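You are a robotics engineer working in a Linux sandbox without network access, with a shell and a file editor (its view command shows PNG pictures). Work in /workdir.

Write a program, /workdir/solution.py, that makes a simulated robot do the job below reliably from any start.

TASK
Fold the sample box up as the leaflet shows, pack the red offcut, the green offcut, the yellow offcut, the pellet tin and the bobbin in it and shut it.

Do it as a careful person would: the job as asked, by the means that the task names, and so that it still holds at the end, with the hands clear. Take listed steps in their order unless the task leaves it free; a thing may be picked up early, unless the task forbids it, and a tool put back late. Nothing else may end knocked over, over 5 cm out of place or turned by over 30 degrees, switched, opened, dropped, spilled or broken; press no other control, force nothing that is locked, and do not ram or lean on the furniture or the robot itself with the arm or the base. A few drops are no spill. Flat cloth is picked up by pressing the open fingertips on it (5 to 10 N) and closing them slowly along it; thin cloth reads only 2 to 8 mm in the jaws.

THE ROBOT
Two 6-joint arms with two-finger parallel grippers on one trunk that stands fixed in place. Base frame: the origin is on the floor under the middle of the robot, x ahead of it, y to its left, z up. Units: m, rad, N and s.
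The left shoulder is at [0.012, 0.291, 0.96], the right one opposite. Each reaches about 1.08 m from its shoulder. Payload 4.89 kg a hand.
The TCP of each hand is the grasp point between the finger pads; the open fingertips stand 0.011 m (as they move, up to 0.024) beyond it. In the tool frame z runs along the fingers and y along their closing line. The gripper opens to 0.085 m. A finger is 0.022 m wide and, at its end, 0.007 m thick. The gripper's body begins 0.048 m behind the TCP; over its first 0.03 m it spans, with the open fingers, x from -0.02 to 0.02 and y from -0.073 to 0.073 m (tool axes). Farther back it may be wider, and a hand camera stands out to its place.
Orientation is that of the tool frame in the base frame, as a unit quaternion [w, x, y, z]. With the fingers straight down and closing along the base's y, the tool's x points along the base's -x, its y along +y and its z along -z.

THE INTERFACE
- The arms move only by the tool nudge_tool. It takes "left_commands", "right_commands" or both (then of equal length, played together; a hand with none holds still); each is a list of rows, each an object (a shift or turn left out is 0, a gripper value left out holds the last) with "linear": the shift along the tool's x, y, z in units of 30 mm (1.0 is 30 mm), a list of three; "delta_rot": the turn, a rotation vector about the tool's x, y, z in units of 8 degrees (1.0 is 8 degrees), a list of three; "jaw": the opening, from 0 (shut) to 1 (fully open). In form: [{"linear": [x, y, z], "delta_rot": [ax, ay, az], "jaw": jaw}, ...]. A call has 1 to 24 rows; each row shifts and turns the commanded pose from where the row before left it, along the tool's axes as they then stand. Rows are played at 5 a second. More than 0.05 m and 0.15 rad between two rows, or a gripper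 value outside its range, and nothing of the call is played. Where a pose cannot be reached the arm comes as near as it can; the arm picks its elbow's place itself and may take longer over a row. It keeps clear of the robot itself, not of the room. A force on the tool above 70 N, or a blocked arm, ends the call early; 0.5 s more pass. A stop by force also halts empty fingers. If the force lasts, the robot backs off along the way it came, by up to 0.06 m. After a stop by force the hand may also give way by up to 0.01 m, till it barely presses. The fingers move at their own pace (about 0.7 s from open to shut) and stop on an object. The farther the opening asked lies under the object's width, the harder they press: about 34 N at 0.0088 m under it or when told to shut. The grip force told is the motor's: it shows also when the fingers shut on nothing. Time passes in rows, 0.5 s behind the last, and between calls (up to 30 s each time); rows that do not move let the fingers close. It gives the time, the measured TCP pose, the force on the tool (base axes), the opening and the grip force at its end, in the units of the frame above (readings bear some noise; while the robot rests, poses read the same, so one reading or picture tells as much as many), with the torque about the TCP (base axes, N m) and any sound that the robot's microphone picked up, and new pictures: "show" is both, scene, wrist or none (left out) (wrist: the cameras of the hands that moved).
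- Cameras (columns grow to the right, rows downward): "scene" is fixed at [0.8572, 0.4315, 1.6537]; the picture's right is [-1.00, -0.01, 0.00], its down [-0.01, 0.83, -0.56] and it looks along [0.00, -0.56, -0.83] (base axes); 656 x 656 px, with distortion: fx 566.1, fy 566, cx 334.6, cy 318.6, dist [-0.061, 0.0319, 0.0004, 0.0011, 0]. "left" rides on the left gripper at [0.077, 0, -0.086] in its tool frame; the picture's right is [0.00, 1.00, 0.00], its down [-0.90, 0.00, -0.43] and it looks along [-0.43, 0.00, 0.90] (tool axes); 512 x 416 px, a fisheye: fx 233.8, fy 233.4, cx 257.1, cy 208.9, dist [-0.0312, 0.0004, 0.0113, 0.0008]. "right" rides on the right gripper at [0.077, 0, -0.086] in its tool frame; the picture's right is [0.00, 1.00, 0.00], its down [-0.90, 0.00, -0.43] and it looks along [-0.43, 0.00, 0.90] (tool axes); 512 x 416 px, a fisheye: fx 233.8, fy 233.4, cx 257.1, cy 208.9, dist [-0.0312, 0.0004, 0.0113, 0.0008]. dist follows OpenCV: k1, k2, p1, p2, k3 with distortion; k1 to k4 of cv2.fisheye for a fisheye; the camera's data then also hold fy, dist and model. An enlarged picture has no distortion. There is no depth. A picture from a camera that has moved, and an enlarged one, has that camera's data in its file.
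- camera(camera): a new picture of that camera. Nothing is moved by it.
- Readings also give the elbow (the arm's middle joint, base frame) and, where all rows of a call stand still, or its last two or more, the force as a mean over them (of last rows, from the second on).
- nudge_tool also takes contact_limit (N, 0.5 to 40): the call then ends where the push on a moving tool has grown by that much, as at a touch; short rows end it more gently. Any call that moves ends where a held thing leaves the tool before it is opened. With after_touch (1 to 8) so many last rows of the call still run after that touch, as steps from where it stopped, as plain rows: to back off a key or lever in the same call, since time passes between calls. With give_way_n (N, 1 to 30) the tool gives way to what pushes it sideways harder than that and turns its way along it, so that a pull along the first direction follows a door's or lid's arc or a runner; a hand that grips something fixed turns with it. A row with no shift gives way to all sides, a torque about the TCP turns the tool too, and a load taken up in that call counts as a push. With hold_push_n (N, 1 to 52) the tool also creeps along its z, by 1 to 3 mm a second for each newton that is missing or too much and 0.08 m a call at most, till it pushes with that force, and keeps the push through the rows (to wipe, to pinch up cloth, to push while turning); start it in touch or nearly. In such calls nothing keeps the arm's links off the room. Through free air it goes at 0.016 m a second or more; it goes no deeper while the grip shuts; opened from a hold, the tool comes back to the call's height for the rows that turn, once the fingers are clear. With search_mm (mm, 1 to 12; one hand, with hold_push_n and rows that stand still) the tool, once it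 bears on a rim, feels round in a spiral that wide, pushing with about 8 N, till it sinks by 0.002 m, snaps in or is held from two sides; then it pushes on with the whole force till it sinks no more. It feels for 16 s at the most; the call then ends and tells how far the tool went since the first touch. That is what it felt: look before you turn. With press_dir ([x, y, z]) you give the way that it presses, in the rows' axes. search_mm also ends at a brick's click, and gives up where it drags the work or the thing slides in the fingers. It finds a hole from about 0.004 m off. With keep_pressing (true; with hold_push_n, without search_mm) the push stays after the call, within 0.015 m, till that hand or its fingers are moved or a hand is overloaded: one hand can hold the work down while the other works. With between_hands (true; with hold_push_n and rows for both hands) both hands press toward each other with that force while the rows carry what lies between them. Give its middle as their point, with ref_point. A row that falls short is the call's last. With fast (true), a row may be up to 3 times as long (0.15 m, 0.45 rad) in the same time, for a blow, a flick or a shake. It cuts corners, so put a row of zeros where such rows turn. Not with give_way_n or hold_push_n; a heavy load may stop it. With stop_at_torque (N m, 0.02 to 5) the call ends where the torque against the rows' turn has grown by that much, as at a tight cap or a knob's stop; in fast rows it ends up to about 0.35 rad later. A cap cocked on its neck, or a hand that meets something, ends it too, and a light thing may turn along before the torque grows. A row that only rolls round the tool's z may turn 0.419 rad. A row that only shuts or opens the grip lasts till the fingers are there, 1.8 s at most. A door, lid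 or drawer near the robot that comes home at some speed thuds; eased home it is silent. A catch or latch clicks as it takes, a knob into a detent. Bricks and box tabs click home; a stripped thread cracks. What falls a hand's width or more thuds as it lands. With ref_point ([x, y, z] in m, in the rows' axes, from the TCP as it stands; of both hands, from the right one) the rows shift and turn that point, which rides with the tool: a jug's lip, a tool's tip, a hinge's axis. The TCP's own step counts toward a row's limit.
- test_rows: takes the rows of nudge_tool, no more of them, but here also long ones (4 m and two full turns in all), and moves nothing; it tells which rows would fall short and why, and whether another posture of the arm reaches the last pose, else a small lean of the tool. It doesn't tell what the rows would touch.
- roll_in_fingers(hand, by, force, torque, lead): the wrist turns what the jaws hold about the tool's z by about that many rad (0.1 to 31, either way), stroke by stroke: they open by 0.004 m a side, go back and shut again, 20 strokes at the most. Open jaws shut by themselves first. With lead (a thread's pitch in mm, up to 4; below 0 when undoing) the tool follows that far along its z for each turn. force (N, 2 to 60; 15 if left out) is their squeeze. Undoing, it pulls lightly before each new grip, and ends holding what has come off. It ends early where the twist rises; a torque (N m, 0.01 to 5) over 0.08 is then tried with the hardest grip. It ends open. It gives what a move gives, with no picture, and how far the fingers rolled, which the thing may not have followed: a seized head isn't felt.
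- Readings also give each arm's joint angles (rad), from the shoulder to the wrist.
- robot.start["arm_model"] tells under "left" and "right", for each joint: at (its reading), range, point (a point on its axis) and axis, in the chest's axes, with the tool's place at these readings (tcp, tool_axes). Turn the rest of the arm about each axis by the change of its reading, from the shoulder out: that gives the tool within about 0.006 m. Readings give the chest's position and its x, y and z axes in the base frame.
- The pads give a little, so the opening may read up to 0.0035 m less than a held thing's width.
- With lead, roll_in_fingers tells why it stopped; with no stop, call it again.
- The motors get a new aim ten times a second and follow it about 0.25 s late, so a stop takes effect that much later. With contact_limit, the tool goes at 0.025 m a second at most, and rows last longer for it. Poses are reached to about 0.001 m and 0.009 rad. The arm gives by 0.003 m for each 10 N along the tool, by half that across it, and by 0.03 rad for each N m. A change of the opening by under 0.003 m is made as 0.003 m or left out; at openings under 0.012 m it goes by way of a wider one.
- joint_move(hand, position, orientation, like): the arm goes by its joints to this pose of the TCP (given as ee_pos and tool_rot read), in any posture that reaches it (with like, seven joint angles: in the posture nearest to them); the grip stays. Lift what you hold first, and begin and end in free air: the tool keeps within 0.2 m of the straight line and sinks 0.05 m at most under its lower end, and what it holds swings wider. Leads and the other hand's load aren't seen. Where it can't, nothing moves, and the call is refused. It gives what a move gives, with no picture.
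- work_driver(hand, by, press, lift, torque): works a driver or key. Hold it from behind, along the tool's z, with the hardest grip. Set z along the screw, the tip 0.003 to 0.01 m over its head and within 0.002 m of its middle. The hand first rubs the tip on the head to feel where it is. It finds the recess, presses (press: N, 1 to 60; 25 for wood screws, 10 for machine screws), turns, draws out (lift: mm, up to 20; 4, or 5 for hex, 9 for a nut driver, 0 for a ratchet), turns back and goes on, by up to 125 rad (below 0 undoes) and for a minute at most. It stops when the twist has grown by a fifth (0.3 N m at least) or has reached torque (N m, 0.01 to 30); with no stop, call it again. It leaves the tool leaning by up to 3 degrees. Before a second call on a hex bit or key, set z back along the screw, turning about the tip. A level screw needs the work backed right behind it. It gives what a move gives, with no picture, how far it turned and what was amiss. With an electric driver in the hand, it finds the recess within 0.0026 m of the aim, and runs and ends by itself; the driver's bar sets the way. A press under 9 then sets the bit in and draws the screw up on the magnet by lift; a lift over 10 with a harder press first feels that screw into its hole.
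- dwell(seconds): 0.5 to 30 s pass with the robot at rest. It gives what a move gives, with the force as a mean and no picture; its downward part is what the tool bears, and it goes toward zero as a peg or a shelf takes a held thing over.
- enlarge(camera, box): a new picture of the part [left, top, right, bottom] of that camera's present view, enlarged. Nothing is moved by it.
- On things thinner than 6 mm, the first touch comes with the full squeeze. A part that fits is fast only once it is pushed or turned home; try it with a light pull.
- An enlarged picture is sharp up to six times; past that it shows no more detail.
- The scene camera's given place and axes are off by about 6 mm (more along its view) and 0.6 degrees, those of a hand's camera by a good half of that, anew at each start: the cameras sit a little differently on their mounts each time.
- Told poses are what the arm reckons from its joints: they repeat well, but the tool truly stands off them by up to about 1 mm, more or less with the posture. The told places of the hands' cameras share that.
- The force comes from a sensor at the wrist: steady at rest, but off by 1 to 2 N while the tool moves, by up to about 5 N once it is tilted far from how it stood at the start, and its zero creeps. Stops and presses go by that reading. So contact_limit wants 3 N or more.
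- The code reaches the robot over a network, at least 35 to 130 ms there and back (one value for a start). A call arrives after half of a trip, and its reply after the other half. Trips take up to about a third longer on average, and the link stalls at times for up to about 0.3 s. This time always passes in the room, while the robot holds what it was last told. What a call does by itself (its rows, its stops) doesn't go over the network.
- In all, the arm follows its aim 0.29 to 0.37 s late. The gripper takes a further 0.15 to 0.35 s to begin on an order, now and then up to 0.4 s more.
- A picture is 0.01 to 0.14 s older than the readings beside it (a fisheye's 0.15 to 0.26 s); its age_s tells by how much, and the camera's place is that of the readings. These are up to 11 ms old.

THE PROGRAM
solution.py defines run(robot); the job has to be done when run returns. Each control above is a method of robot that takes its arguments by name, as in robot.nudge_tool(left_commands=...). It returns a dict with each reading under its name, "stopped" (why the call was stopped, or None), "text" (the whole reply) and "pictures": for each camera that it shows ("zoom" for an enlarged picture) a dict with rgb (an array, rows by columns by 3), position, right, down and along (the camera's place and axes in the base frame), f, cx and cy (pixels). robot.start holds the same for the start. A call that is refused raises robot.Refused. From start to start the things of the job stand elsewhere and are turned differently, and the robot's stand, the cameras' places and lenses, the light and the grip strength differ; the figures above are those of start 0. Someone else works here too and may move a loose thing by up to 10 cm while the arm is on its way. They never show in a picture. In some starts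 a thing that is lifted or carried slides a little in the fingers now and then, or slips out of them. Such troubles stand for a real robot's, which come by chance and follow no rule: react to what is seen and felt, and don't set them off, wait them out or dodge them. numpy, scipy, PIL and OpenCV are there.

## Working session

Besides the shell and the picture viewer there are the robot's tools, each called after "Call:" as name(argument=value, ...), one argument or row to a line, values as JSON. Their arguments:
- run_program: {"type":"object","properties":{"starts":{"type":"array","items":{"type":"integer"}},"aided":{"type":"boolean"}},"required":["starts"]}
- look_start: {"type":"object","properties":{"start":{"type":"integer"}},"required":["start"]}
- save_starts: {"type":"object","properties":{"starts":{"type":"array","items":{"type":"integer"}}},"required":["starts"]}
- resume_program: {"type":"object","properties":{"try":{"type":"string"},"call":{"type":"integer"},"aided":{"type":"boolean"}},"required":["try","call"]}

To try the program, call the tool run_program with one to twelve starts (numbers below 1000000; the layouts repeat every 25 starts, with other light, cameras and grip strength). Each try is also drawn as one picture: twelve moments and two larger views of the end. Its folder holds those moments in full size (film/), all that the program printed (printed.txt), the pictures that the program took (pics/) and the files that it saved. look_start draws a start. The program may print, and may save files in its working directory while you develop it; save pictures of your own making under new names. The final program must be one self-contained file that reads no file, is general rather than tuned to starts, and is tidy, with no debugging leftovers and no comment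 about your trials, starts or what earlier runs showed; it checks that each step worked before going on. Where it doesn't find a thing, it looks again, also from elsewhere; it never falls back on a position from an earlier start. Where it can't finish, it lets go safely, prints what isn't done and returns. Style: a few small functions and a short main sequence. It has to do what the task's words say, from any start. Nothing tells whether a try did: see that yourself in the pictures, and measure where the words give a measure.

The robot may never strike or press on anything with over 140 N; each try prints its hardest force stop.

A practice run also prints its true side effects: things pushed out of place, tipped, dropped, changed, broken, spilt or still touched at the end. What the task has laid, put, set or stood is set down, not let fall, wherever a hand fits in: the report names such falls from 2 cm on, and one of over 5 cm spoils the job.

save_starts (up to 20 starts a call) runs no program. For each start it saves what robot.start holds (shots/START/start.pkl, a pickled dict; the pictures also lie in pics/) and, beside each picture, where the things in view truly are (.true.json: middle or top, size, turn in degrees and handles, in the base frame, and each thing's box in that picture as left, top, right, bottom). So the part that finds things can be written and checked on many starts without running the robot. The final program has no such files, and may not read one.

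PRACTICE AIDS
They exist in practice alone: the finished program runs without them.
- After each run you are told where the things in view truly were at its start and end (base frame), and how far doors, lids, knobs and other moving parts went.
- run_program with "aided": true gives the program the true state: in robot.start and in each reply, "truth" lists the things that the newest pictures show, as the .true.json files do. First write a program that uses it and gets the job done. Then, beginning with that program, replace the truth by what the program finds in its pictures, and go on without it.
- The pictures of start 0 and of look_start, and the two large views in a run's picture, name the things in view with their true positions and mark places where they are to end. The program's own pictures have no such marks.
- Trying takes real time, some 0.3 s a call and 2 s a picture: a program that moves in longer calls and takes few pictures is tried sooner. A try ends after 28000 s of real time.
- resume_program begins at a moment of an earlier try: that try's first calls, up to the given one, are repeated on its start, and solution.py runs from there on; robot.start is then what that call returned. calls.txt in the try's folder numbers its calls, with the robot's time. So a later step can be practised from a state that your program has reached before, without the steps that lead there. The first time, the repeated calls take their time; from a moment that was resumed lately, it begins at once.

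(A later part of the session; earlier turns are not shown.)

```bash
cd /workdir; cat src/c*.py src/d*.py
```

```text
# ---------------------------------------------------------------- moving

class Arm:
    """Kinematics of one arm, to tell beforehand whether a pose can be reached."""

    def __init__(self, start, name):
        model, joints = start['arm_model'][name], [0, 1, 3, 4, 5, 6]
        chest, chest_axes = np.array(start['chest position']), np.array(start['chest axes'])
        self.limits = np.array(model['range'])[joints] - np.array(model['at'])[joints, None] + (0.12, -0.12)
        self.points = 1000 * (np.array(model['point'])[joints] @ chest_axes + chest)
        self.axes = np.array(model['axis'])[joints] @ chest_axes
        self.tcp = read_pose(start, name)

    def reaches(self, position, axes):
        angles = np.zeros(6)
        for _ in range(40):
            fold, shift, points, spins = np.eye(3), np.zeros(3), [], []
            for angle, point, axis in zip(angles, self.points, self.axes):
                points.append(fold @ point + shift)
                spins.append(fold @ axis)
                joint = cv2.Rodrigues(axis * angle)[0]
                fold, shift = fold @ joint, shift + fold @ (point - joint @ point)
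            tcp = fold @ self.tcp[0] + shift
            miss = np.r_[position - tcp, 300 * cv2.Rodrigues(axes @ (fold @ self.tcp[1]).T)[0].ravel()]
            if np.linalg.norm(miss) < 0.5:
                return True
            jacobian = np.vstack([np.cross(spins, tcp - np.array(points)).T, 300 * np.array(spins).T])
            change = jacobian.T @ np.linalg.solve(jacobian @ jacobian.T + 200 * np.eye(6), miss)
            angles = np.clip(angles + change * min(1, 0.4 / abs(change).max()), *self.limits.T)
        return False

    def drawn_in(self, position, axes):
        """The position, brought toward the shoulder as far as is needed to reach it."""
        inward = unit((self.points[0] - position) * (1, 1, 0))
        return next((position + inward * by for by in range(0, 150, 15) if self.reaches(position + inward * by, axes)), position)

    def radius(self, points):
        return np.linalg.norm((points - self.points[0])[..., :2], axis=-1)


def read_pose(reply, name):
    w, x, y, z = reply[f'{name}_tool_rot']
    return 1000 * np.array(reply[f'{name}_ee_pos']), Rotation.from_quat([x, y, z, w]).as_matrix()


def wrist_yaw(axes):
    """How far the hand is turned from having its camera toward the robot."""
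    return np.degrees(np.arctan2(-axes[1, 0], -axes[0, 0]))


class Hand:
    """One hand. A waypoint is (TCP position, tool axes, opening); 'end' is the end of the box that it works at."""

    def __init__(self, robot, name, end):
        self.robot, self.name, self.end, self.partner = robot, name, end, None
        self.reply, self.arm = robot.start, Arm(robot.start, name)
        self.aim = (*self.pose(), OPEN)
        self.mount, self.tint, self.last_view = np.zeros(6), None, None
        self.pinning, self.load, self.clicks = None, None, 0

    def pose(self):
        return read_pose(self.reply, self.name)

    def opening(self):
        return 1000 * self.reply[f'{self.name}_grip_width']

    def force(self):
        return np.array(self.reply[f'{self.name}_ft_force'])

    def tip(self):
        position, axes = self.pose()
        return position + axes[:, 2] * tip_length(self.opening())

    def stands_at(self, goal, within):
        position, axes = self.pose()
        return max(np.linalg.norm(goal[0] - position), 100 * np.linalg.norm(turn_between(axes, goal[1]))) < within

    def sync(self):
        """Reckon the next move from where the hand truly is."""
        self.aim = (*self.pose(), self.aim[2])

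    def rows(self, way, step):
        """The way cut into rows, each with the waypoint that it leads to and that waypoint's place in the way."""
        position, axes, _ = self.aim
        for index, (goal, goal_axes, width) in enumerate(way):
            swing = turn_between(axes, goal_axes)
            count = max(1, int(np.ceil(max(np.linalg.norm(goal - position) / step, np.linalg.norm(swing) / 0.14) - 1e-6)))
            shift = (goal - position) / count
            for _ in range(count):
                row = {'linear': (shift @ axes / 30).tolist(), 'delta_rot': (np.degrees(swing) / count / 8).tolist(),
                       'jaw': float(np.clip(width / OPEN, 0, 1))}
                position, axes = position + shift, axes @ cv2.Rodrigues(swing / count)[0]
                yield row, (position, axes, width), index

    def move(self, *way, step=40, **options):
        """Follow the waypoints at 'step' mm a row. Returns whether a contact_limit ended the move."""
        plan, self.last_view, self.pinning = list(self.rows(way, step)), None, None
        for first in range(0, len(plan), 24):
            part = plan[first:first + 24]
            self.reply = self.partner.reply = self.robot.nudge_tool(**{f'{self.name}_commands': [p[0] for p in part]}, **options)
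            self.clicks += sum(line.count('click') for line in self.reply['text'].splitlines() if 'heard' in line)
            self.aim, stopped = part[-1][1], self.reply['stopped']
            if stopped:
                row = re.search(r'row (\d+)', stopped)
                _, self.aim, index = part[min(int(row[1]), len(part)) - 1 if row else -1]
                self.sync()
                if 'contact_limit' in options and 'changed by' in stopped:
                    return True
                if 'left the tool' in stopped and self.load is None:
                    return self.move(*way[index:], step=step, **options)
                raise Trouble(f'{self.name} hand {stopped}')
            if 'short by' in self.reply['text'] and not self.stands_at(self.aim, 4):
                self.sync()
                raise Trouble(f'the {self.name} hand cannot reach its goal')
        return False

    def move_with_partner(self, pairs):
        """Move both hands at once, by one row for each pair of waypoints (this hand's, its partner's)."""
        hands = self, self.partner
        for first in range(0, len(pairs), 24):
            plans = [list(hand.rows(way, 48)) for hand, way in zip(hands, zip(*pairs[first:first + 24]))]
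            reply = self.robot.nudge_tool(**{f'{h.name}_commands': [p[0] for p in plan] for h, plan in zip(hands, plans)})
            for hand, plan in zip(hands, plans):
                hand.reply, hand.aim, hand.last_view, hand.pinning = reply, plan[-1][1], None, None
            if reply['stopped']:
                raise Trouble(f"the hands {reply['stopped']}")

    def descend(self, goal, limit=8):
        """Go gently to a waypoint where nothing should be in the way."""
        if self.move(goal, step=5, contact_limit=limit):
            raise Trouble(f'the {self.name} hand met something on its way down')

    def grip(self, width):
        self.move(*[(*self.aim[:2], width)] * 2)

    def press(self, force):
        """Press straight down, and go on pressing until this hand is moved again."""
        self.move(*[self.aim] * 3, hold_push_n=force, keep_pressing=True, press_dir=(-Z @ self.aim[1]).tolist())
        self.sync()

    def rise(self, by):
        self.move((self.arm.drawn_in(self.aim[0] + by * Z, self.aim[1]), *self.aim[1:]), step=25)
        self.sync()

    def travel(self, goal, height):
        """Go through free air, across at this height or above, and come to rest at the goal."""
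        position, axes, width = self.aim
        if self.stands_at(goal, 2):
            return self.grip(goal[2]) if goal[2] != width else None
        start, end = (self.arm.drawn_in(vec(*p[:2], max(p[2], height)), a) for p, a, _ in (self.aim, goal))
        way = [(start, axes, width)] if start[2] > position[2] else []
        yaws = wrist_yaw(axes), wrist_yaw(goal[1])
        if abs(yaws[0] - yaws[1]) > 120:
            way.append(((start + end) / 2, turn(Z, np.mean(yaws)) @ upright(-X), goal[2]))
        if end[2] > goal[0][2]:
            way.append((end, *goal[1:]))
        for part in (way, []):
            self.move(*part, goal, goal)
            self.sync()
            if self.stands_at(goal, 2.5):
                return
        if not self.stands_at(goal, 6):
            raise Trouble(f'the {self.name} hand does not get to its goal')

    def view(self, table):
        if self.last_view is None:
            self.last_view = View(self.robot.camera(camera=self.name)['pictures'][self.name], self.mount, self.tint, table)
        return self.last_view


# ---------------------------------------------------------------- the workplace

PLAN = Grid((0, 70), (500, 560), 4)


def distance_outside_blank():
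    """For each place round the flat blank (box frame), its distance from the room that folding needs."""
    inside = np.zeros((len(PLAN.x), len(PLAN.y)), np.uint8)
    wrist_room = along_outline(vec((-100, 280, 0), (-65, 280, 0), (-65, 375, 0), (-100, 375, 0)), 50)[0]
    for outline in [panel.rim for panel in PANELS.values()] + [wrist_room]:
        cv2.fillPoly(inside, [np.round(PLAN.index(outline)[:, ::-1]).astype(np.int32)], 1)
    return cv2.distanceTransform(1 - inside, cv2.DIST_L2, 5) * PLAN.cell


OUTSIDE = distance_outside_blank()


def gap_to(box, points):
    return PLAN.lookup(OUTSIDE, box.to_local(points))


class Job:
    """The two hands, and what is known of the box, the things and the table."""

    def __init__(self, robot):
        self.left, self.right = Hand(robot, 'left', BACK), Hand(robot, 'right', FRONT)
        self.hands = self.right.partner, self.left.partner = self.left, self.right
        self.box, self.things = Box((780, 0, 0), 740), things_to_pack()
        self.firm = {'floor'}   # creases that can no longer move
        self.edge = None        # x of the table's near edge
        self.free = None        # for each cell of BENCH, the distance to anything that is not bare table
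        self.leaflet = None     # and the distance to the leaflet

    def go(self, hand, goal):
        """Travel to a waypoint, high enough to clear the things and the parts of the box along the way."""
        rim, a, b = self.box.rim(), hand.aim[0][:2], goal[0][:2]
        along = np.clip((rim[:, :2] - a) @ (b - a) / max((b - a) @ (b - a), 1), 0, 1)
        close = np.linalg.norm(rim[:, :2] - a - np.outer(along, b - a), axis=1) < 105
        hand.travel(goal, max([self.box.table + 30, *rim[close, 2]]) + (42 if hand.load is None else 54))

    def release(self, hand):
        if hand.pinning is not None:
            hand.rise(90)

    def stand_aside(self, hand):
        self.release(hand)
        if self.box.to_local(hand.aim[0])[1] * hand.end < 290:
            self.go(hand, self.box.aim((-60, 310 * hand.end, 200), upright(hand.end * Y), OPEN))

    def recognise(self, view, creases=(), yaws=range(-40, 41, 4)):
        """Update the box from a picture; 'creases' may have been folded since. Returns whether it was seen well."""
        loose = [name for name, angle in self.box.angles.items() if (angle or name in creases) and name not in self.firm]
        box = self.box
        for lost in (False, False, True, False):
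            pose = search_box(view, self.box, self.box.pose[2] + np.array(yaws)).pose if lost else box.pose
            box = scan_angles(view, self.box.changed(pose), creases) if creases else self.box.changed(pose)
            box, count, share = fit_box([view], box, dict.fromkeys(loose, 5))
            if count >= 60 and share > 0.4 and view.misfit(box) < 0.012:
                self.box = box.changed(angles={name: 0.0 for name in creases if box.angles[name] < 5})
                return True
        return False

    def look_from(self, hand, creases, camera_side, viewpoints):
        """Measure the box with this hand's camera, from the next viewpoint if it does not show well."""
        for viewpoint in viewpoints:
            self.go(hand, self.box.aim(viewpoint, upright(camera_side), OPEN))
            if self.recognise(hand.view(self.box.table), creases):
                return
        raise Trouble('the box is not seen well')

    def look(self, hand, *creases, y=None):
        y = 70 * hand.end if y is None else y
        self.look_from(hand, creases, hand.end * Y, [(-10, y, 160), (-60, y, 230), (-120, y, 320)])

    def survey_views(self):
        """Pictures of the whole bench, from one pair of viewpoints after another."""
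        for x, y, lean in ((680, 270, 10), (740, 380, 20), (620, 170, 0)):
            for hand in self.hands:
                self.release(hand)
                self.go(hand, (vec(x, y * hand.end, 1090), turn(Y, -lean) @ upright(-X), OPEN))
            yield [hand.view(self.box.table) for hand in self.hands]

    def survey(self, wanted):
        """Find the wanted things and the bare table."""
        missing, bare = list(wanted), 0
        for views in self.survey_views():
            bare = np.maximum(bare, np.max([view.from_above('table', BENCH, self.box.table) for view in views], axis=0))
            for thing in list(missing):
                score, foot, yaw = max((find_thing(view, thing, BENCH, self.box.table) for view in views), key=lambda f: f[0])
                if score > SEEN:
                    thing.foot, thing.yaw = foot, yaw
                    missing.remove(thing)
            if not missing:
                bare = cv2.medianBlur((bare > 0.5).astype(np.uint8), 3)
                self.edge = BENCH.x[np.argmax(bare.mean(1) > 0.25)]
                self.free = cv2.distanceTransform(bare, cv2.DIST_L2, 5) * BENCH.cell
                covered = (1 - bare) * (BENCH.x[:, None] > self.edge + 100) * (gap_to(self.box, BENCH.points(0)) > 10)
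                large = cv2.morphologyEx(covered.astype(np.uint8), cv2.MORPH_OPEN, np.ones((21, 21)))
                self.leaflet = cv2.distanceTransform(1 - large, cv2.DIST_L2, 5) * BENCH.cell
                return
        raise Unfinished(f'the {missing[0].name} is not found')

    def find_blank(self):
        for views in self.survey_views():
            if any(self.recognise(view, yaws=range(-180, 180, 5)) for view in views):
                for hand, view in zip(self.hands, views):
                    hand.tint = view.tint
                return
        raise Unfinished('the box is not found')

    def feel_table(self):
        """Take the table's height from a touch on the floor of the blank."""
        hand = min(self.hands, key=lambda h: h.arm.radius(self.box.origin))
        self.go(hand, self.box.aim((-40, 20 * hand.end, 120), upright(-X), OPEN))
        self.recognise(hand.view(self.box.table))
        self.go(hand, self.box.aim((-40, 20 * hand.end, 25), upright(-X)))
        if not hand.move(self.box.aim((-40, 20 * hand.end, -25), upright(-X)), step=4, contact_limit=6):
            raise Trouble('the table is not felt')
        self.box = Box(self.box.pose, hand.tip()[2] - CARD, self.box.angles)
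        hand.rise(60)

    def calibrate(self):
        """Find how each camera sits on its hand, from pictures of the flat blank taken from three sides."""
        views, centre = [], np.minimum(self.box.to_base((0, 50, 0))[:2], (730, np.inf))
        for hand in sorted(self.hands, key=lambda h: h.aim[0][2]):
            self.stand_aside(hand.partner)
            for camera_side, height in ((-hand.end * Y, 130), (-X, 250), (hand.end * Y, 170)):
                self.go(hand, (vec(*centre, self.box.table + height), upright(camera_side), OPEN))
                views.append(hand.view(self.box.table))
        box, count, share = fit_box(views, self.box, {}, [hand.mount for hand in self.hands])
        if count < 300 or share < 0.8 or max(view.misfit(box) for view in views) > 0.02:
            for hand in self.hands:
                hand.mount[:] = 0
            self.find_blank()
            raise Trouble('the pictures of the blank do not agree')
        self.box = box

    def stretch(self, box, hand):
        """How far past easy reach the folding goes if this hand raises the sides."""
        spots = [(hand, 123, 25 * hand.end), (self.right, 89, -42), (self.left, 89, 42), (self.left, 111, 240)]
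        return max(h.arm.radius(box.to_base((x, y, 0))) for h, x, y in spots) - REACH

    def side_hand(self):
        return min(self.hands, key=lambda hand: self.stretch(self.box, hand))

    def loose_things(self):
        return [thing for thing in self.things if not thing.packed]

    def in_the_way(self, goal):
        """The things that the blank would brush on its way to this pose, or that would hinder the folding there."""
        path = [(self.box.changed(self.box.pose + (goal.pose - self.box.pose) * t), gap)
                for t, gap in ((0.25, 3), (0.5, 6), (0.75, 10), (1, 26))]
        return [thing for thing in self.loose_things()
                if any(gap_to(box, thing.spine()).min() < thing.width / 2 + gap for box, gap in path)]

    def awkwardness(self, box):
        """Zero for a pose within easy reach, square to the robot and well on the table."""
        overhang = self.edge - box.to_base([(-92, -82, 0), (-92, 283, 0)])[:, 0].min()
        return (8 * max(min(self.stretch(box, hand) for hand in self.hands), 0) + 3 * max(overhang + 10, 0)
                + 10 * max(abs(box.pose[2]) - 10, 0))

    def work_pose(self):
        poses = [self.box.changed(pose) for pose in product(range(690, 790, 10), range(-130, 131, 10), range(-10, 11, 5))]
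        return min(poses + [self.box], key=lambda box: self.awkwardness(box) + 100 * len(self.in_the_way(box))
                   + 0.2 * np.linalg.norm((box.pose - self.box.pose) * (1, 1, 3))
                   + 0.5 * min(self.stretch(box, hand) for hand in self.hands))

    def slide(self, goal):
        """Press one hand on the floor of the blank and the other on its lid, and draw it to the goal."""
        def tips(share, z):
            box = self.box.changed(self.box.pose + (goal.pose - self.box.pose) * share)
            return [box.aim((-45, y, z), upright(-X)) for y in (235, -25)]

        for _ in range(5):
            self.go(self.left, self.box.aim((-45, 260, 200), upright(-X), OPEN))
            self.look(self.right, y=-40)
            distance = np.linalg.norm((goal.pose - self.box.pose) * (1, 1, 3))
            if distance < 13:
                return
            for hand, above, below in zip(self.hands, tips(0, 14), tips(0, -5)):
                self.go(hand, above)
                if not hand.move(below, step=3, contact_limit=4) or self.box.to_local(hand.tip())[2] > 7:
                    raise Trouble('the blank is not felt where it should be')
            end = 1.15 + 4 / distance   # the blank lags behind the fingers
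            shares = [0, *np.linspace(0, end, int(distance / 9) + 2), end]
            self.left.move_with_partner([tips(share, -3) for share in shares] + [tips(end, 25), tips(end, 60)])
            self.box = goal
        raise Trouble('the blank does not slide')

    def pin(self, hand, y, *creases, lean=35):
        """Hold the box down with this hand's shut fingers at (0, y), the hand leaning out of the other's way."""
        if hand.pinning == y and np.linalg.norm(self.box.to_local(hand.tip()) - (0, y, 3)) < 15:
            return
        self.stand_aside(hand.partner)
        self.release(hand)
        self.look(hand, *creases)
        axes = turn(X, -lean * hand.end) @ upright(-X)
        self.go(hand, self.box.aim((0, y, max(55, y - 45)), axes))
        hand.descend(self.box.aim((0, y, 14), axes), limit=14)
        hand.press(40)
        hand.pinning = y
        if abs(self.box.to_local(hand.tip())[2] - 7) > 6:
            raise Trouble('the box is not pinned')

    def recover(self):
        """Take both hands off the work: the working one first, then the one that holds the box down."""
        for hand in sorted(self.hands, key=lambda h: h.pinning is not None):
            hand.sync()
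            if hand.load is not None:
                put_back(self, hand)
            if hand.opening() > hand.aim[2] + 2:
                hand.grip(min(OPEN, hand.opening() + 30))
            height = self.box.to_local(hand.tip())[2]
            if height < 120:
                hand.rise(130 - height)


def attempt(job, what, action, *arguments, tries=3):
    """Do one step; after trouble, clear the hands and begin it again from what is then seen."""
    for number in range(tries):
        try:
            if number:
                job.recover()
            return action(job, *arguments)
        except (Trouble, job.left.robot.Refused) as trouble:
            print(f'{what}: {trouble}')
    raise Unfinished(f'{what} did not succeed')


def get_ready(job):
    job.find_blank()
    job.survey(job.things)
    job.feel_table()
    job.calibrate()


def make_room(job):
    """Bring the blank to where both hands can work on it, and put aside what lies in the way."""
    goal = job.work_pose()
    for thing in job.in_the_way(goal):
        put_aside(job, thing, goal)
    job.slide(goal)
```

```bash
cd /workdir; cat src/e*.py
```

```text
# ---------------------------------------------------------------- folding

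class Crease:
    """Waypoints for folding a panel with one open finger: d is the distance out from the crease, z the height."""

    def __init__(self, box, name, along, camera_side, width=OPEN):
        self.box, self.out, self.width, self.level = box, PANELS[name].out, width, upright(camera_side)
        self.foot = PANELS[name].hinge * (1, 1, 0) + along * abs(PANELS[name].axis)
        self.outer = np.sign(self.level[:, 1] @ self.out)

    def at(self, d, z, lean=4, width=None, finger=1):
        """The tip of the outer finger (or, with finger=-1, the inner one) at (d, z); the hand leans outward."""
        width = self.width if width is None else width
        axes = turn(np.cross(Z, self.out), lean) @ self.level
        return self.box.aim(self.foot + d * self.out + z * Z, axes, width, finger * self.outer * width / 2)

    def arc(self, radius, angle, lean=4, centre=0):
        d, z = radius * cos_sin(angle)
        return self.at(centre + d, CARD / 2 + z, lean)


def pry(job, hand, crease, length, centre=0):
    """Press a fingertip against the edge of a flat panel and carry it up, so that it stays ajar."""
    job.go(hand, crease.at(centre + length + 8, 40))
    hand.descend(crease.at(centre + length + 8, 7))
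    for _ in range(3):
        unloaded = hand.force()
        hand.move(*[crease.at(centre + length + d, -2.5) for d in (8, 1, -7)],
                  *[crease.arc(length - 7, angle, centre=centre) for angle in range(0, 51, 5)], step=5)
        push = (hand.force() - unloaded) @ job.box.axes @ crease.out
        hand.move(crease.arc(length, 42, centre=centre), crease.arc(length + 6, 30, centre=centre),
                  crease.at(centre + length + 6, 3), step=10)
        if push > 3:
            return
    raise Trouble('the edge slips off the finger')


def fold(job, hand, name, least, action, y=None):
    """Fold one panel, unless it stands already, and see that it has stayed up by at least so much."""
    job.look(hand, name, y=y)
    if job.box.angles[name] < least:
        job.box = job.box.changed(angles=action())
        job.look(hand, name, y=y)
    if job.box.angles[name] < least:
        raise Trouble(f'the {name} stands at only {job.box.angles[name]:.0f} degrees')


def raise_side(job, hand, sx):
    """Card springs back, so the side is bent in as far as it goes."""
    def action():
        crease = Crease(job.box, side(sx), 25 * hand.end, hand.end * Y)
        pry(job, hand, crease, 49.2)
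        hand.move(*[crease.at(*p) for p in ((45, 4), (41, 9), (34, 14), (19, 22), (4, 29), (-10, 33))],
                  crease.arc(37, 115), step=12)
        hand.move(*[crease.arc(37, angle) for angle in range(118, 155, 3)], contact_limit=9)
        hand.move(*[(hand.aim[0] - 2 * Z - 2 * job.box.axes @ crease.out, *hand.aim[1:])] * 16)
        hand.move(crease.at(-5, 33), crease.at(22, 33), crease.at(22, 75), step=12)
        return {side(sx): 79}

    job.pin(hand.partner, -38 * hand.end)
    fold(job, hand, side(sx), 66, action)


def turn_ear(job, hand, sx):
    """Sweep an ear round with shut fingers, then pinch it toward its side wall so that it stays square."""
    def finger(x, y, width, z=24):
        return job.box.aim((sx * (x + width / 2), hand.end * y, z), upright(hand.end * Y), width)

    def action():
        job.go(hand, finger(128, 116, 0, 62))
        hand.descend(finger(128, 116, 0, 15))
        hand.move(*[finger(x, y, 0, 15) for x, y in ((103, 116), (83, 118), (67, 112), (57, 99))], step=10)
        hand.move(*[finger(x, 99, width) for x, width in ((57, 14), (56, 28), (54, 42), (52, 56), (52, 56), (52, 56))],
                  *[finger(*p) for p in ((52, 88, 56), (52, 70, 52), (56, 55, 42), (65, 45, 30))], step=8)
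        pinch = [(69, 42, 23.5)] if hand.end == FRONT else [(76, 42, 18), (86, 42, 7), (89, 42, 0)]
        hand.move(*[finger(*p) for p in pinch + pinch[-1:] * 10], step=8)
        caught = hand.end == FRONT or hand.opening() > 6
        hand.move(*[finger(*p) for p in [(55, 42, 45)] * 2 + [(44, 42, 50), (43, 20, 50), (43, 20, 50), (58, 20, 50)]], step=8)
        hand.move(finger(58, 20, 50, 80))
        return {ear(sx, hand.end): (88 if hand.end == FRONT else 97) * caught}

    job.pin(hand.partner, -38 * hand.end)
    fold(job, hand, ear(sx, hand.end), 70, action)


def raise_front_wall(job):
    """Pry up the far end of the front strip, get a finger under it and bend the wall upright."""
    hand = job.right

    def action():
        crease = Crease(job.box, 'front wall', 0, -X)
        pry(job, hand, crease, 55, centre=48.5)
        hand.move(crease.arc(51, 1.5, centre=48.5),
                  *[crease.arc(48 - a / 8, a - 2, 4 + a / 6, centre=48.5) for a in range(8, 65, 8)],
                  crease.at(54, 30, 18), crease.at(58, 18, 32), crease.at(56, 6, 40), step=8)
        hand.move(crease.at(50, 6, 40), *[crease.arc(49, a, 40) for a in range(10, 51, 8)],
                  *[crease.arc(*p, 40) for p in ((47, 60), (43, 70), (38, 80))], *[crease.at(1, 30, 40)] * 14, step=6)
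        hand.move(crease.at(30, 30, 30), crease.at(70, 45, 10), crease.at(75, 110, 0), step=15)
        return {'front wall': 44, 'wall top': 20, 'inner wall': 3}

    job.pin(job.left, 50)
    fold(job, hand, 'front wall', 30, action, y=-110)


def square_sides(job):
    """Rock both sides upright: the left fingertips press the ends of the back ears down and follow them inward."""
    def tips(z, width=OPEN):
        return job.box.aim((0, 74, z), upright(Y), width)

    job.stand_aside(job.right)
    job.release(job.left)
    job.look(job.left, 'front wall', 'wall top', 'inner wall')
    job.go(job.left, tips(66))
    if min(job.box.angles[side(sx)] for sx in (NEAR, FAR)) < 77:
        job.left.move(tips(40), tips(40), tips(56), step=3)
    job.left.move(tips(50), tips(47, 80), tips(44, 75), tips(42, 71), tips(42, 71), step=3)
    job.left.press(9)
    job.left.pinning, clamped = 74, job.box.changed(angles={side(NEAR): 88, side(FAR): 88})
    job.box = clamped
    job.look(job.right, side(NEAR), side(FAR), y=-130)
    if min(job.box.angles[side(sx)] for sx in (NEAR, FAR)) < 84:
        raise Trouble('the sides do not stand upright')
    job.box = clamped


def pinch_front_wall(job):
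    """Squeeze the foot of the inner wall against the front wall, which brings its tabs over their slots."""
    hand = job.right
    for _ in range(3):
        hand.move(*[job.box.aim((0, y, z), upright(-X), width) for y, z, width in (
            (-69, 4, 28), (-71, 4.5, 22), (-74, 5, 14), (-78, 6, 0), (-78, 6, 0), (-78, 6, 0), (-78, 6, 0))])
        if 7 < hand.opening() < 12:
            hand.grip(22)
            return hand.move(job.box.aim((0, -78, 64), upright(-X), 22), step=12)
    hand.grip(OPEN)
    job.box = job.box.changed(angles={'front wall': 50, 'wall top': 50, 'inner wall': 50})
    raise Trouble('the inner wall has not rolled in')


def roll_front_wall(job):
    """Roll the inner wall over the ears with one finger while the other backs the front wall."""
    def inner(d, z, lean, width=None):
        return crease.at(d, z, lean, width or (3 - d) / cos_sin(lean)[0], finger=-1)

    square_sides(job)
    hand, crease = job.right, Crease(job.box, 'front wall', 0, -X)
    job.go(hand, inner(85, 110, 20, 60))
    hand.move(inner(80, 72, 35, 60))
    hand.move(*[inner(d, z, 35, 60) for d, z in ((57, 66), (38, 73), (20, 77), (0, 76))], inner(-18, 69, 35, 55),
              inner(-30, 61, 33, 48), step=6)
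    hand.move(inner(-36, 52, 30), inner(-37, 43, 26), step=4)
    job.release(job.left)
    hand.move(*[inner(*p) for p in ((-36, 35, 22), (-36, 29, 17), (-34, 21, 11), (-31, 13, 5), (-29, 7, 0), (-29, 4, 0))], step=4)
    pinch_front_wall(job)
    job.box = job.box.changed(angles={'front wall': 90, 'wall top': 70, 'inner wall': 109})


def latch_front_wall(job):
    """Press the top of the rolled wall until its tabs click into the slots."""
    hand = job.right
    job.stand_aside(job.left)
    for x in (0, -45, 45):
        job.go(hand, job.box.aim((x, -76, 64), upright(-X)))
        hand.move(job.box.aim((x, -76, 28), upright(-X)), step=3, contact_limit=28)
        hand.move(job.box.aim((x, -76, 80), upright(-X)))
        if hand.clicks:
            latched = {'front wall': 89.5, 'wall top': 94.5, 'inner wall': 84.7, side(NEAR): 90.8, side(FAR): 90.8,
                       ear(NEAR, FRONT): 90, ear(FAR, FRONT): 90}
            job.box = job.box.changed(angles=latched)
            job.firm.update(latched)
            return job.look(hand)
    job.look(hand)
    job.go(hand, job.box.aim((0, -72, 64), upright(-X), 40))
    hand.descend(job.box.aim((0, -72, 8), upright(-X), 40))
    pinch_front_wall(job)
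    raise Trouble('the tabs have not clicked')


def crease_lid(job, name):
    """Bend a wing flat, so that it stays square, or the flap less far, so that it will press on the front wall."""
    hand, is_flap = job.left, name == 'flap'
    way = [(41, 3), (36, 7), (30, 11), (17, 18), (4, 25)]
    way += [(-6, 27)] if is_flap else [(-10, 28), (-20, 23), (-26, 16), (-29, 8), (-30, 2)]

    def action():
        place = (0, -X) if is_flap else (243, Y)
        pry(job, hand, Crease(job.box, name, *place), 41.7)
        crease = Crease(job.box, name, *place, width=45)
        job.go(hand, crease.at(52, 45))
        hand.descend(crease.at(50, 6))
        hand.move(crease.at(50, 3), *[crease.at(*p) for p in way + way[-1:] * 14], step=8)
        hand.move(*[crease.at(*p) for p in ([(22, 30), (22, 80)] if is_flap else [(-26, 16), (-12, 28), (10, 32), (10, 80)])],
                  step=12)
        return {name: 58 if is_flap else 98}

    job.pin(job.right, 175, 'back wall')
    job.box = job.box.changed(angles={'back wall': 0})
    fold(job, hand, name, 48 if is_flap else 88, action, y=290)


def raise_back_wall(job):
    """Take the lid by its flap and stand it upright with the back wall; let go, it stays ajar."""
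    hand = job.left

    def on_flap(angle, slant, width=0, back=0):
        swing, axes = turn(X, angle), turn(X, slant - 90) @ upright(-X)
        tip = PANELS['back wall'].hinge + swing @ (202 * Y - (24 + back) * axes[:, 2])
        return (*job.box.aim(tip, swing @ axes)[:2], width)

    def action():
        angle, slant = job.box.angles['back wall'], np.clip(job.box.angles['flap'], 40, 55)
        if job.box.angles['flap'] < 15 and angle < 8:
            pry(job, hand, Crease(job.box, 'flap', 0, -X), 41.7)
            probe(hand)
        job.go(hand, on_flap(angle, slant, 38, 55))
        hand.descend(on_flap(angle, slant, 38))
        probe(hand)
        hand.grip(0)
        probe(hand)
        if not 1.5 < hand.opening() < 6:
            raise Trouble('the flap is not in the fingers')
        top = 130 - slant
        hand.move(*[on_flap(a, slant) for a in [*np.arange(angle, top, 5), *[top] * 10]])
        probe(hand)
        hand.move(*[on_flap(a, slant) for a in np.linspace(top, 42, 9)])
        hand.grip(38)
        probe(hand)
        hand.move(on_flap(42, slant, 38, 55), step=20)
        return {'back wall': 38, 'flap': max(job.box.angles['flap'], 22)}

    job.pin(job.right, -10, 'back wall', lean=30)
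    job.look(hand, 'back wall', 'flap', y=220)
    fold(job, hand, 'back wall', 28, action, y=220)


def probe(hand):
    pass


def fold_box(job):
    first = job.side_hand()
    for sx in (NEAR, FAR):
        attempt(job, f'raising the {side(sx)}', raise_side, first, sx)
    for hand, sx in product((first, first.partner), (FAR, NEAR)):
        attempt(job, f'turning in the {ear(sx, hand.end)}', turn_ear, hand, sx)
    attempt(job, 'raising the front wall', raise_front_wall)
    attempt(job, 'rolling in the front wall', roll_front_wall)
    attempt(job, 'latching the front wall', latch_front_wall)
    attempt(job, 'raising the back wall', raise_back_wall)
    for name in (wing(NEAR), wing(FAR), 'flap'):
        attempt(job, f'folding the {name}', crease_lid, name)
    attempt(job, 'lifting the lid again', raise_back_wall)
    job.firm.update([wing(NEAR), wing(FAR), ear(NEAR, BACK), ear(FAR, BACK)])
```

```bash
cd /workdir; cat src/f*.py src/g*.py src/h*.py; cat dev/x2.py dev/harness.py dev/lg.sh
```

```text
# ---------------------------------------------------------------- packing

class Grasp:
    """A way to hold a thing: the jaws close square to the heading, the hand leans along it and rolls round it."""

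    def __init__(self, thing, heading, lean, roll, gap):
        self.thing, self.heading, self.lean, self.roll, self.opening = thing, heading, lean, roll, thing.width + gap
        self.axes = turn(Z, heading) @ turn(X, roll) @ turn(Y, -lean) @ upright(-X)
        spare = thing.height / 2 - 1.5 - abs(self.axes[2, :2]) @ (11, self.opening / 2 + 7)
        self.depth = min(7 if thing.lying else 4, spare / -self.axes[2, 2])

    def at(self, foot, width, back=0, axes=None):
        """Waypoint for holding the thing when it stands at 'foot', or so far back from there."""
        axes = self.axes if axes is None else axes
        return foot + Z * self.thing.height / 2 + axes[:, 2] * (self.depth - tip_length(self.thing.width) - back), axes, width

    def clearance(self, job, points, radii):
        """The least gap between the hand, taken as a few balls, and these balls, the table or the leaflet."""
        half, tip = self.opening / 2, tip_length(self.opening)
        balls = vec((0, 0, -90, 42), (0, 0, -150, 45), (77, 0, -86, 24), *[
            (x, sign * y, tip - z, radius) for sign in (-1, 1) for x, y, z, radius in (
                (-7, half + 4, 5, 5), (7, half + 4, 5, 5), (0, half + 7, 28, 11), (0, half / 2 + 33, 64, 19))])
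        middles = self.at(self.thing.foot, 0)[0] + balls[:, :3] @ self.axes.T
        gaps = np.minimum((np.linalg.norm(middles[:, None] - points, axis=2) - radii).min(1), BENCH.lookup(job.leaflet, middles))
        return min((gaps - balls[:, 3]).min(), middles[2, 2] - balls[2, 3] - job.box.table)


def choose_grasp(job, hand, thing):
    """The most upright grasp that the arm reaches and that keeps the hand clear of everything else."""
    others = [(point + Z * other.height / 2, other.width / 2) for other in job.things if other is not thing
              for point in other.spine()]
    points, radii = map(np.array, zip(*others, *[(point, 2) for point in job.box.rim()]))
    if thing.lying:
        turns = [(thing.yaw + half + skew, skew) for half in (0, 180) for skew in (0, -20, 20, -40, 40)]
    else:
        turns = [(job.box.pose[2] + heading, 0) for heading in range(0, 360, 15)]
    options = []
    for (heading, skew), lean, roll, gap in product(
            turns, range(-56, 57, 8), (0, -9, 9, -18, 18) if thing.lying else (0,), (20, 10)):
        grasp = Grasp(thing, heading, lean, roll, gap + 0.8 * abs(skew))
        if grasp.depth > 1.5 and hand.arm.radius(thing.foot - 260 * grasp.axes[:, 2]) < REACH + 35:
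            options.append((abs(lean) + 0.7 * abs(roll) + 2 * abs(skew) + 0.05 * abs(wrist_yaw(grasp.axes)) - 0.8 * gap
                            + 5 * max(10 - grasp.clearance(job, points, radii), 0), grasp))
    for _, grasp in sorted(options, key=lambda option: option[0]):
        if all(hand.arm.reaches(*grasp.at(thing.foot + 6 * X, 0, back)[:2]) for back in (0, 90)):
            return grasp
    raise Unfinished(f'the {thing.name} is out of reach')


def carrier(job, thing):
    return min(job.hands, key=lambda hand: hand.arm.radius(thing.foot) + 60 * (hand is job.left))


def in_box(job, point):
    return max(abs(job.box.to_local(point)[:2]) - (88, 78)) < 0


def locate(job, hand, thing):
    """Measure the thing from where the hand is. Returns whether it was seen."""
    ground = job.box.table + CARD * in_box(job, thing.foot)
    score, foot, yaw = find_thing(hand.view(job.box.table), thing, Grid(thing.foot[:2], (150, 150), 2), ground)
    if score > SEEN:
        thing.foot, thing.yaw = foot, yaw
    return score > SEEN


def approach(job, thing):
    """Bring a hand over the thing, following it if it has been moved. Returns the hand and its grasp."""
    for _ in range(4):
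        hand, expected = carrier(job, thing), thing.foot
        job.stand_aside(hand.partner)
        job.go(hand, choose_grasp(job, hand, thing).at(thing.foot, OPEN, back=90))
        if not locate(job, hand, thing):
            job.survey([thing])
        elif np.linalg.norm(thing.foot - expected) < 20:
            return hand, choose_grasp(job, hand, thing)
    raise Trouble(f'the {thing.name} is not where it was seen')


def holds(hand, thing):
    return abs(hand.opening() - thing.width) < 4


def pick(job, thing):
    hand, grasp = approach(job, thing)
    job.go(hand, grasp.at(thing.foot, grasp.opening, back=50))
    hand.descend(grasp.at(thing.foot, grasp.opening))
    hand.grip(0)
    if not holds(hand, thing):
        hand.grip(max(grasp.opening, hand.opening() + 8))
        raise Trouble(f'the {thing.name} is not in the fingers')
    hand.load, thing.packed = grasp, False
    hand.move((hand.aim[0] + 25 * unit(Z - grasp.axes[:, 2]), *hand.aim[1:]), step=12)
    return hand


def set_down(job, hand, foot, axes):
    """Lower the held thing until it stands, let go and draw back."""
    grasp, thing = hand.load, hand.load.thing
    job.go(hand, grasp.at(foot + 36 * Z, 0, axes=axes))
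    if not holds(hand, thing):
        raise Trouble(f'the {thing.name} has slipped out')
    hand.move(grasp.at(foot - 2 * Z, 0, axes=axes), step=4, contact_limit=4)
    if hand.pose()[0][2] > grasp.at(foot + 12 * Z, 0, axes=axes)[0][2]:
        raise Trouble(f'the {thing.name} meets something on its way down')
    hand.load, thing.foot, thing.yaw = None, foot, wrist_yaw(axes)
    hand.grip(thing.width + 9)
    hand.move(grasp.at(foot + 30 * Z, thing.width + 9, back=20, axes=axes), step=15)


def put_back(job, hand):
    """Return a held thing to a free place; if it has been dropped, it will be looked for."""
    grasp = hand.load
    if holds(hand, grasp.thing):
        set_down(job, hand, free_spot(job, hand, grasp.thing, job.box), grasp.axes)
    hand.load = None


def free_spot(job, hand, thing, goal):
    """The nearest place on the bare table that is in easy reach and clear of the box, also once that is at its goal."""
    spots, size = BENCH.points(job.box.table), 55 if thing.lying else 30
    others = np.vstack([other.spine() for other in job.things if other is not thing])
    room = np.min([job.free + 10, gap_to(goal, spots) - 15, gap_to(job.box, spots),
                   np.linalg.norm(spots[:, :, None] - others, axis=3).min(2) - 25], axis=0)
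    cost = (np.linalg.norm(spots - thing.foot, axis=2) + 50 * np.maximum(size + 20 - room, 0)
            + 20 * np.maximum(abs(hand.arm.radius(spots) - 700) - (REACH - 730), 0))
    return vec(*BENCH.peak(-cost)[1], job.box.table)


def put_aside(job, thing, goal):
    hand = pick(job, thing)
    set_down(job, hand, free_spot(job, hand, thing, goal), hand.load.axes)


def well_packed(job, thing):
    """Whether the thing lies near its place, clear of the strips along the walls where wings and flap come down."""
    spine = job.box.to_local(thing.spine())[:, :2]
    inside = (spine.min(0) - thing.width / 2 > (-83, -63)).all() and (spine.max(0) + thing.width / 2 < (82, 72)).all()
    return inside and np.linalg.norm(job.box.to_local(thing.foot) - thing.slot) < 12


def pack(job, thing):
    """Set a thing in its place in the box. One that only a slanting hand reaches is first brought nearer."""
    hand = pick(job, thing)
    if abs(hand.load.lean) > 10:
        put_back(job, hand)
        hand = pick(job, thing)
    axes = turn(Y, -hand.load.lean) @ upright(-X)
    job.go(hand, job.box.aim((-20, 0, 110), axes))
    if not job.recognise(hand.view(job.box.table)):
        raise Trouble('the box is not seen well')
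    set_down(job, hand, job.box.to_base(thing.slot), job.box.axes @ axes)
    job.go(hand, job.box.aim((0, 0, 130), upright(-X), OPEN))
    job.recognise(hand.view(job.box.table))
    for other in job.things:
        if other.packed or other is thing:
            other.packed = locate(job, hand, other) and well_packed(job, other)
    if not thing.packed:
        raise Trouble(f'the {thing.name} does not lie in its place')


def pack_things(job):
    for thing in job.things * 2:
        if not thing.packed:
            attempt(job, f'packing the {thing.name}', pack, thing, tries=6)
    if job.loose_things():
        raise Unfinished(f'the {job.loose_things()[0].name} does not stay in its place')


# ---------------------------------------------------------------- shutting

def lid_gap(job):
    """Measure from above by how many degrees the lid stands open."""
    job.stand_aside(job.right)
    job.look_from(job.left, ['back wall', 'lid'], -X, [(50, 20, 260), (20, -30, 300), (-30, 60, 340)])
    return 180 - job.box.angles['back wall'] - min(job.box.angles['lid'], 94)


def backing(job, slope, y=82, z=44):
    """The left fingers: one behind the top of the back wall, the other holding the lid at this slope."""
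    return job.box.aim((0, y, z), turn(X, -slope - 5) @ upright(-X), OPEN, OPEN / 2)


def fronting(job, y, z, lean=12):
    """The shut right fingers, coming from the front, with their leading corner at (y, z)."""
    axes = turn(X, lean) @ upright(-Y)
    return job.box.aim(vec(0, y, z) + 11 * axes[:, 0], axes)


def swing_lid(job):
    """Push the lid over with one open finger until the other stands behind the back wall; the right hand is a stop."""
    def behind_lid(angle, out, off):
        tip = PANELS['back wall'].hinge + turn(X, angle) @ vec(0, 49 + out, -CARD / 2 - off)
        return job.box.aim(tip, turn(X, -30) @ upright(-X), OPEN, -OPEN / 2 - 7)

    hand = job.left
    job.go(hand, behind_lid(32, 164, 29))
    job.go(job.right, fronting(job, -105, 40, 30))
    job.right.descend(fronting(job, -85, 24, 30))
    hand.move(*[behind_lid(a, 137, np.interp(a, (30, 60, 90), (10, 0, -3))) for a in range(32, 94, 4)],
              backing(job, 50, 125, 36), step=16)
    if hand.move(*[backing(job, slope) for slope in range(50, 24, -5)], step=5, contact_limit=16):
        raise Trouble('the lid jams')
    job.box = job.box.changed(angles={'back wall': 90, 'lid': 65})
    job.right.move(fronting(job, -135, 50, 30), step=25)


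def tuck_flap(job):
    """Bend the flap in with the right fingers while the left ones lower the lid, until it is behind the front wall."""
    hand = job.right
    hand.move(*[job.box.aim((0, -125, 125), upright(-Y), OPEN)] * 3)
    if not job.recognise(hand.view(job.box.table)):
        raise Trouble('the box is not seen well')
    hand.move(*[fronting(job, -105, 120)] * 4)
    hand.move_with_partner([(fronting(job, y, z), backing(job, 25)) for y, z in (
        (-97, 114), (-90, 108), (-86, 104), (-83, 100), (-80, 96), (-76, 92), (-73, 89), (-69, 87), (-65, 86), (-65, 86))])
    hand.move_with_partner([(fronting(job, np.interp(slope, (8, 14), (-70, -65)), np.interp(slope, (12, 25), (59, 86))),
                             backing(job, slope)) for slope in range(25, 7, -1)])
    hand.move(fronting(job, -82, 62), fronting(job, -120, 110), step=10)


def shut(job):
    lid_gap(job)
    swing_lid(job)
    tuck_flap(job)
    job.left.move(*[backing(job, slope, 80.5) for slope in range(8, -5, -1)], contact_limit=12)
    pressed = job.box.to_local(job.left.tip())[2]
    job.left.rise(100)
    job.box = job.box.changed(angles={'back wall': 89, 'lid': 91})
    if lid_gap(job) > 12 or pressed > 52.5:
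        raise Trouble('the lid does not stay shut')


def shut_box(job):
    attempt(job, 'shutting the lid', shut)
# ---------------------------------------------------------------- the job

def run(robot):
    job = Job(robot)
    stages = {'folding the box': fold_box, 'packing the things': pack_things, 'shutting the box': shut_box}
    try:
        attempt(job, 'finding the box and the things', get_ready)
        attempt(job, 'making room', make_room)
        for name in list(stages):
            stages[name](job)
            del stages[name]
        print('The box is folded, packed and shut.')
    except Unfinished as reason:
        print(f'Stopped, as {reason}. Not done: {", ".join(stages)}.')
    with suppress(Unfinished):
        attempt(job, 'clearing the hands', Job.recover)
def probe(hand):
    dbg(hand,hand.name,('scene',)); zoom((0,180,80),220)


# ======================= DEV HARNESS
import pickle, base64, zlib, time, traceback
import builtins,io
LOG=[]
def print(*a):
    f=io.StringIO(); builtins.print(*a,file=f); t=f.getvalue(); LOG.append(t); open('log.txt','w').write(''.join(LOG))
    if not t.startswith((' ','==')): builtins.print(t[:600],end='')
np.set_printoptions(suppress=True, precision=1, linewidth=200)
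PIV={'left side':(-91.3,0),'right side':(91.3,0),'front wall':(0,-81.5),'back wall':(0,81.5),'lid':(0,130.5),'lid flap':(0,283.5),'left lid wing':(-86.8,207.2),'right lid wing':(86.8,207.2),'wall top':(0,-130.4),'inner wall':(0,-137.5)}
def true_pose(truth):
    T={t['name'].replace('sample box','').strip():t for t in truth}
    if '' not in T: return None
    b=T['']; a=[(0,0)]; w=[b['centre'][:2]]
    for n,v in PIV.items():
        if n in T and abs(T[n]['pivot'][2]-0.7415)<0.0011: a.append(v); w.append(T[n]['pivot'][:2])
    a=np.array(a)/1000; w=np.array(w); za=(a-a.mean(0))@[1,1j]; zw=(w-w.mean(0))@[1,1j]
    num=np.sum(zw*np.conj(za))+0.004*np.exp(1j*np.radians(b['yaw'])); yaw=np.angle(num)
    c=w.mean(0)@[1,1j]-(a.mean(0)@[1,1j])*np.exp(1j*yaw)
    return vec(1000*c.real,1000*c.imag,np.degrees(yaw))
def myname(n):
    n=n.replace('sample box ','').replace('left','near').replace('right','far').replace('lid wing','wing').replace('lid flap','flap'); return n
def short(n): return ''.join(w[0] for w in n.split()) if ' ' in n else n
class Proxy:
    def __init__(s,robot): s._r=robot; s.start=robot.start; s.Refused=robot.Refused; s.n=DEV.get('call',0); s.truth=None; s.t=robot.start.get('time',0); s.log=[]; s.trace=[]
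    def __getattr__(s,k):
        f=getattr(s._r,k)
        def g(**kw):
            r=f(**kw); s.n+=1; s.t=r.get('time',s.t)
            if k=='camera': s.truth=r.get('truth'); s.log.append((s.n,kw['camera'],s.truth))
            if k=='nudge_tool':
                s.trace.append((s.n,{a:v for a,v in kw.items() if not a.endswith('commands')},[(a[0],len(v)) for a,v in kw.items() if a.endswith('commands')],{a:v for a,v in r.items() if a not in('pictures','text','truth')},JOB.box.pose,JOB.box.table,[h.aim for h in JOB.hands]))
                for h in ('left','right'):
                    if h+'_commands' in kw and DEV.get('verbose'):
                        print(f'    [{s.n}] {h[0]} {len(kw[h+"_commands"])}r tip',JOB.box.to_local(read_pose(r,h)[0]+read_pose(r,h)[1][:,2]*tip_length(1000*r[h+'_grip_width'])),'w %.1f'%(1000*r[h+'_grip_width']),'F',np.array(r[h+'_ft_force'])@JOB.box.axes)
                if r['stopped']: print(f'    [{s.n}] stop:',r['stopped'][:90].replace('the force on the tool changed by as much as was asked','touch'))
                for l in r['text'].splitlines():
                    if any(w in l for w in ('heard','short by')): print(f'    [{s.n}] >>',l[:160])
            return r
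        return g
def angles_true(truth): return {myname(t['name']):t['now'] for t in truth or [] if 'now' in t}
_rec=Job.recognise
def rec(self,view,creases=(),**kw):
    t0=time.process_time(); ok=_rec(self,view,creases,**kw); P=self.left.robot
    cam=[h.name for h in self.hands if h.last_view is view]; tr=[l for l in P.log if [l[1]]==cam][-1]
    tp=true_pose(tr[2]) if tr[2] else None; ta=angles_true(tr[2])
    print(f'  [{tr[0]}] look {cam[0][0]}',ok,self.box.pose,'err',None if tp is None else self.box.pose-tp,'mis %.3f'%view.misfit(self.box),LASTFIT,
          ' '.join(f"{short(n)}={a:.0f}"+(f"/{ta[n]:.0f}" if n in ta else '') for n,a in self.box.angles.items() if n in creases or (n not in self.firm and (a or abs(ta.get(n,0))>3))),'%.1fs'%(time.process_time()-t0))
    VIEWS.append((tr[0],cam[0],view.mount.copy(),view.tint,self.box.pose,self.box.table,self.box.angles,creases,tr[2]))
    return ok
Job.recognise=rec; VIEWS=[]; LASTFIT=None
_fit=fit_box
def fit_box(*a,**k):
    global LASTFIT
    r=_fit(*a,**k); LASTFIT=(int(r[1]),round(float(r[2]),2)); return r
_find=find_thing
def find_thing(view,thing,grid,ground,*a):
    r=_find(view,thing,grid,ground,*a); P=JOB.left.robot
    T=[t for l in P.log[-2:] for t in l[2] or [] if t['name']==thing.name]
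    print('   ',thing.name,'%.2f'%r[0],r[1],'%.0f'%r[2],*(['err',r[1][:2]-1000*np.array(T[-1]['centre'][:2]),'%.0f'%((r[2]-T[-1]['yaw']+90)%180-90) if thing.lying else ''] if T and r[1] is not None else []))
    return r
_cg=choose_grasp
def choose_grasp(job,hand,thing):
    t0=time.process_time(); g=_cg(job,hand,thing); print('    grasp',hand.name,'head %.0f lean %d roll %d open %.0f depth %.1f'%(g.heading,g.lean,g.roll,g.opening,g.depth),'%.1fs'%(time.process_time()-t0)); return g
class Done(BaseException): pass
_attempt=attempt; STEP=0; DEPTH=0
def snapshot(job):
    def hs(h): return {k:v for k,v in vars(h).items() if k not in('robot','arm','reply','last_view','load','partner')}|{'arm':vars(h.arm),'reply':{k:v for k,v in h.reply.items() if k not in('pictures','truth')}}
    return {'hands':[hs(h) for h in job.hands],'box':(job.box.pose,job.box.table,job.box.angles),'things':[vars(t) for t in job.things],
            'rest':{k:(v.astype(np.float16) if isinstance(v,np.ndarray) and v.size>1000 else v) for k,v in vars(job).items() if k not in('left','right','hands','box','things')},'call':job.left.robot.n}
def restore(job,S):
    for h,d in zip(job.hands,S['hands']):
        vars(h.arm).update(d.pop('arm')); vars(h).update(d)
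    job.box=Box(*S['box'])
    for t,d in zip(job.things,S['things']): vars(t).update({k:v for k,v in d.items() if k!='slot'})
    vars(job).update({k:(v.astype(np.float32) if isinstance(v,np.ndarray) and v.size>1000 else v) for k,v in S['rest'].items()})
def attempt(job,what,action,*a,**k):
    global STEP,DEPTH,JOB
    if DEPTH: return _attempt(job,what,action,*a,**k)
    JOB=job; STEP+=1
    if STEP==1 and 'state' in DEV: restore(job,STATE)
    if 'first' in DEV:
        if what!=STATE.get('what','shutting the lid'): return
        STEP=DEV.pop('first')
    P=job.left.robot
    pickle.dump(snapshot(job)|{'what':what},open(f'state{STEP:02d}.pkl','wb'))
    if STEP>DEV.get('last',99): raise Done
    print(f'== step {STEP} {what} call {P.n} t={P.t:.0f} wall={time.time()-T0:.0f}')
    DEPTH=1
    try: return _attempt(job,what,action,*a,**({'tries':DEV['tries']} if 'tries' in DEV and 'packing' not in what else k))
    finally: DEPTH=0
_run=run
def run(robot):
    global STATE,T0
    T0=time.time(); P=Proxy(robot)
    if 'state' in DEV:
        DEV['first'],STATE=min([(k,pickle.loads(zlib.decompress(base64.b64decode(b)))) for k,b in DEV['state']],key=lambda e:min(sum(np.linalg.norm(np.array(h['reply'][n+'_ee_pos'])-robot.start[n+'_ee_pos']) for n in('left','right')) for h in e[1]['hands']))
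        P.start={**STATE['hands'][0]['reply'],**DEV['start'],**{k:v for k,v in robot.start.items() if k!='arm_model'}}; P.n=STATE['call']
    try: _run(P)
    except Done: pass
    except Exception: print(traceback.format_exc()[-600:])
    finally:
        pickle.dump({'views':VIEWS,'log':P.log,'trace':P.trace},open('views.pkl','wb'))
        pickle.dump(snapshot(JOB),open('state_end.pkl','wb'))
        print('end step %d t=%.0f wall=%.0f'%(STEP,P.t,time.time()-T0)); print(' mounts',*[h.mount for h in JOB.hands],'table %.1f'%JOB.box.table,'edge',JOB.edge)
def dbg(hand,tag='',cams=None):
    T={}
    for c in cams or (hand.name,): T.update(angles_true(hand.robot.camera(camera=c).get('truth')))
    print('  dbg',tag,JOB.box.to_local(hand.tip()),'w%.1f g%.0f'%(hand.opening(),hand.reply[hand.name+'_grip_force']),'F',hand.force()@JOB.box.axes,' '.join(f'{short(n)}={a:.0f}' for n,a in sorted(T.items()) if abs(a)>1.5 and n not in JOB.firm and short(n) not in DEV.get("hide",())),"dY %.1f"%(JOB.box.to_local(vec(*true_pose(hand.robot.truth)[:2],0))[1] if hand.robot.truth and true_pose(hand.robot.truth) is not None else 99))
def zoom(pt,half):
    P=JOB.left.robot
    if not hasattr(zoom,'c'): zoom.c=P.camera(camera='scene')['pictures']['scene']
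    c=zoom.c; q=JOB.box.to_base(pt)/1000-c['position']; z=q@c['along']; u=c['cx']+c['f']*(q@c['right'])/z; v=c['cy']+c['f']*(q@c['down'])/z; r=half/1000*c['f']/z
    P.enlarge(camera='scene',box=[int(max(0,u-r)),int(max(0,v-r)),int(min(655,u+r)),int(min(655,v+r))])
# lg.sh RUN START [from-step-regex]
sed -n "/${3:-step}/,\$p" /workdir/runs/$(printf %03d $1)_start$2/log.txt | grep -v "touch; the\|mounts" | sed 's/ [0-9.]*s$//; s/\[ */[/g; s/  */ /g; s/ wall=.*//; s/ True / /' | cut -c1-${4:-190}
```

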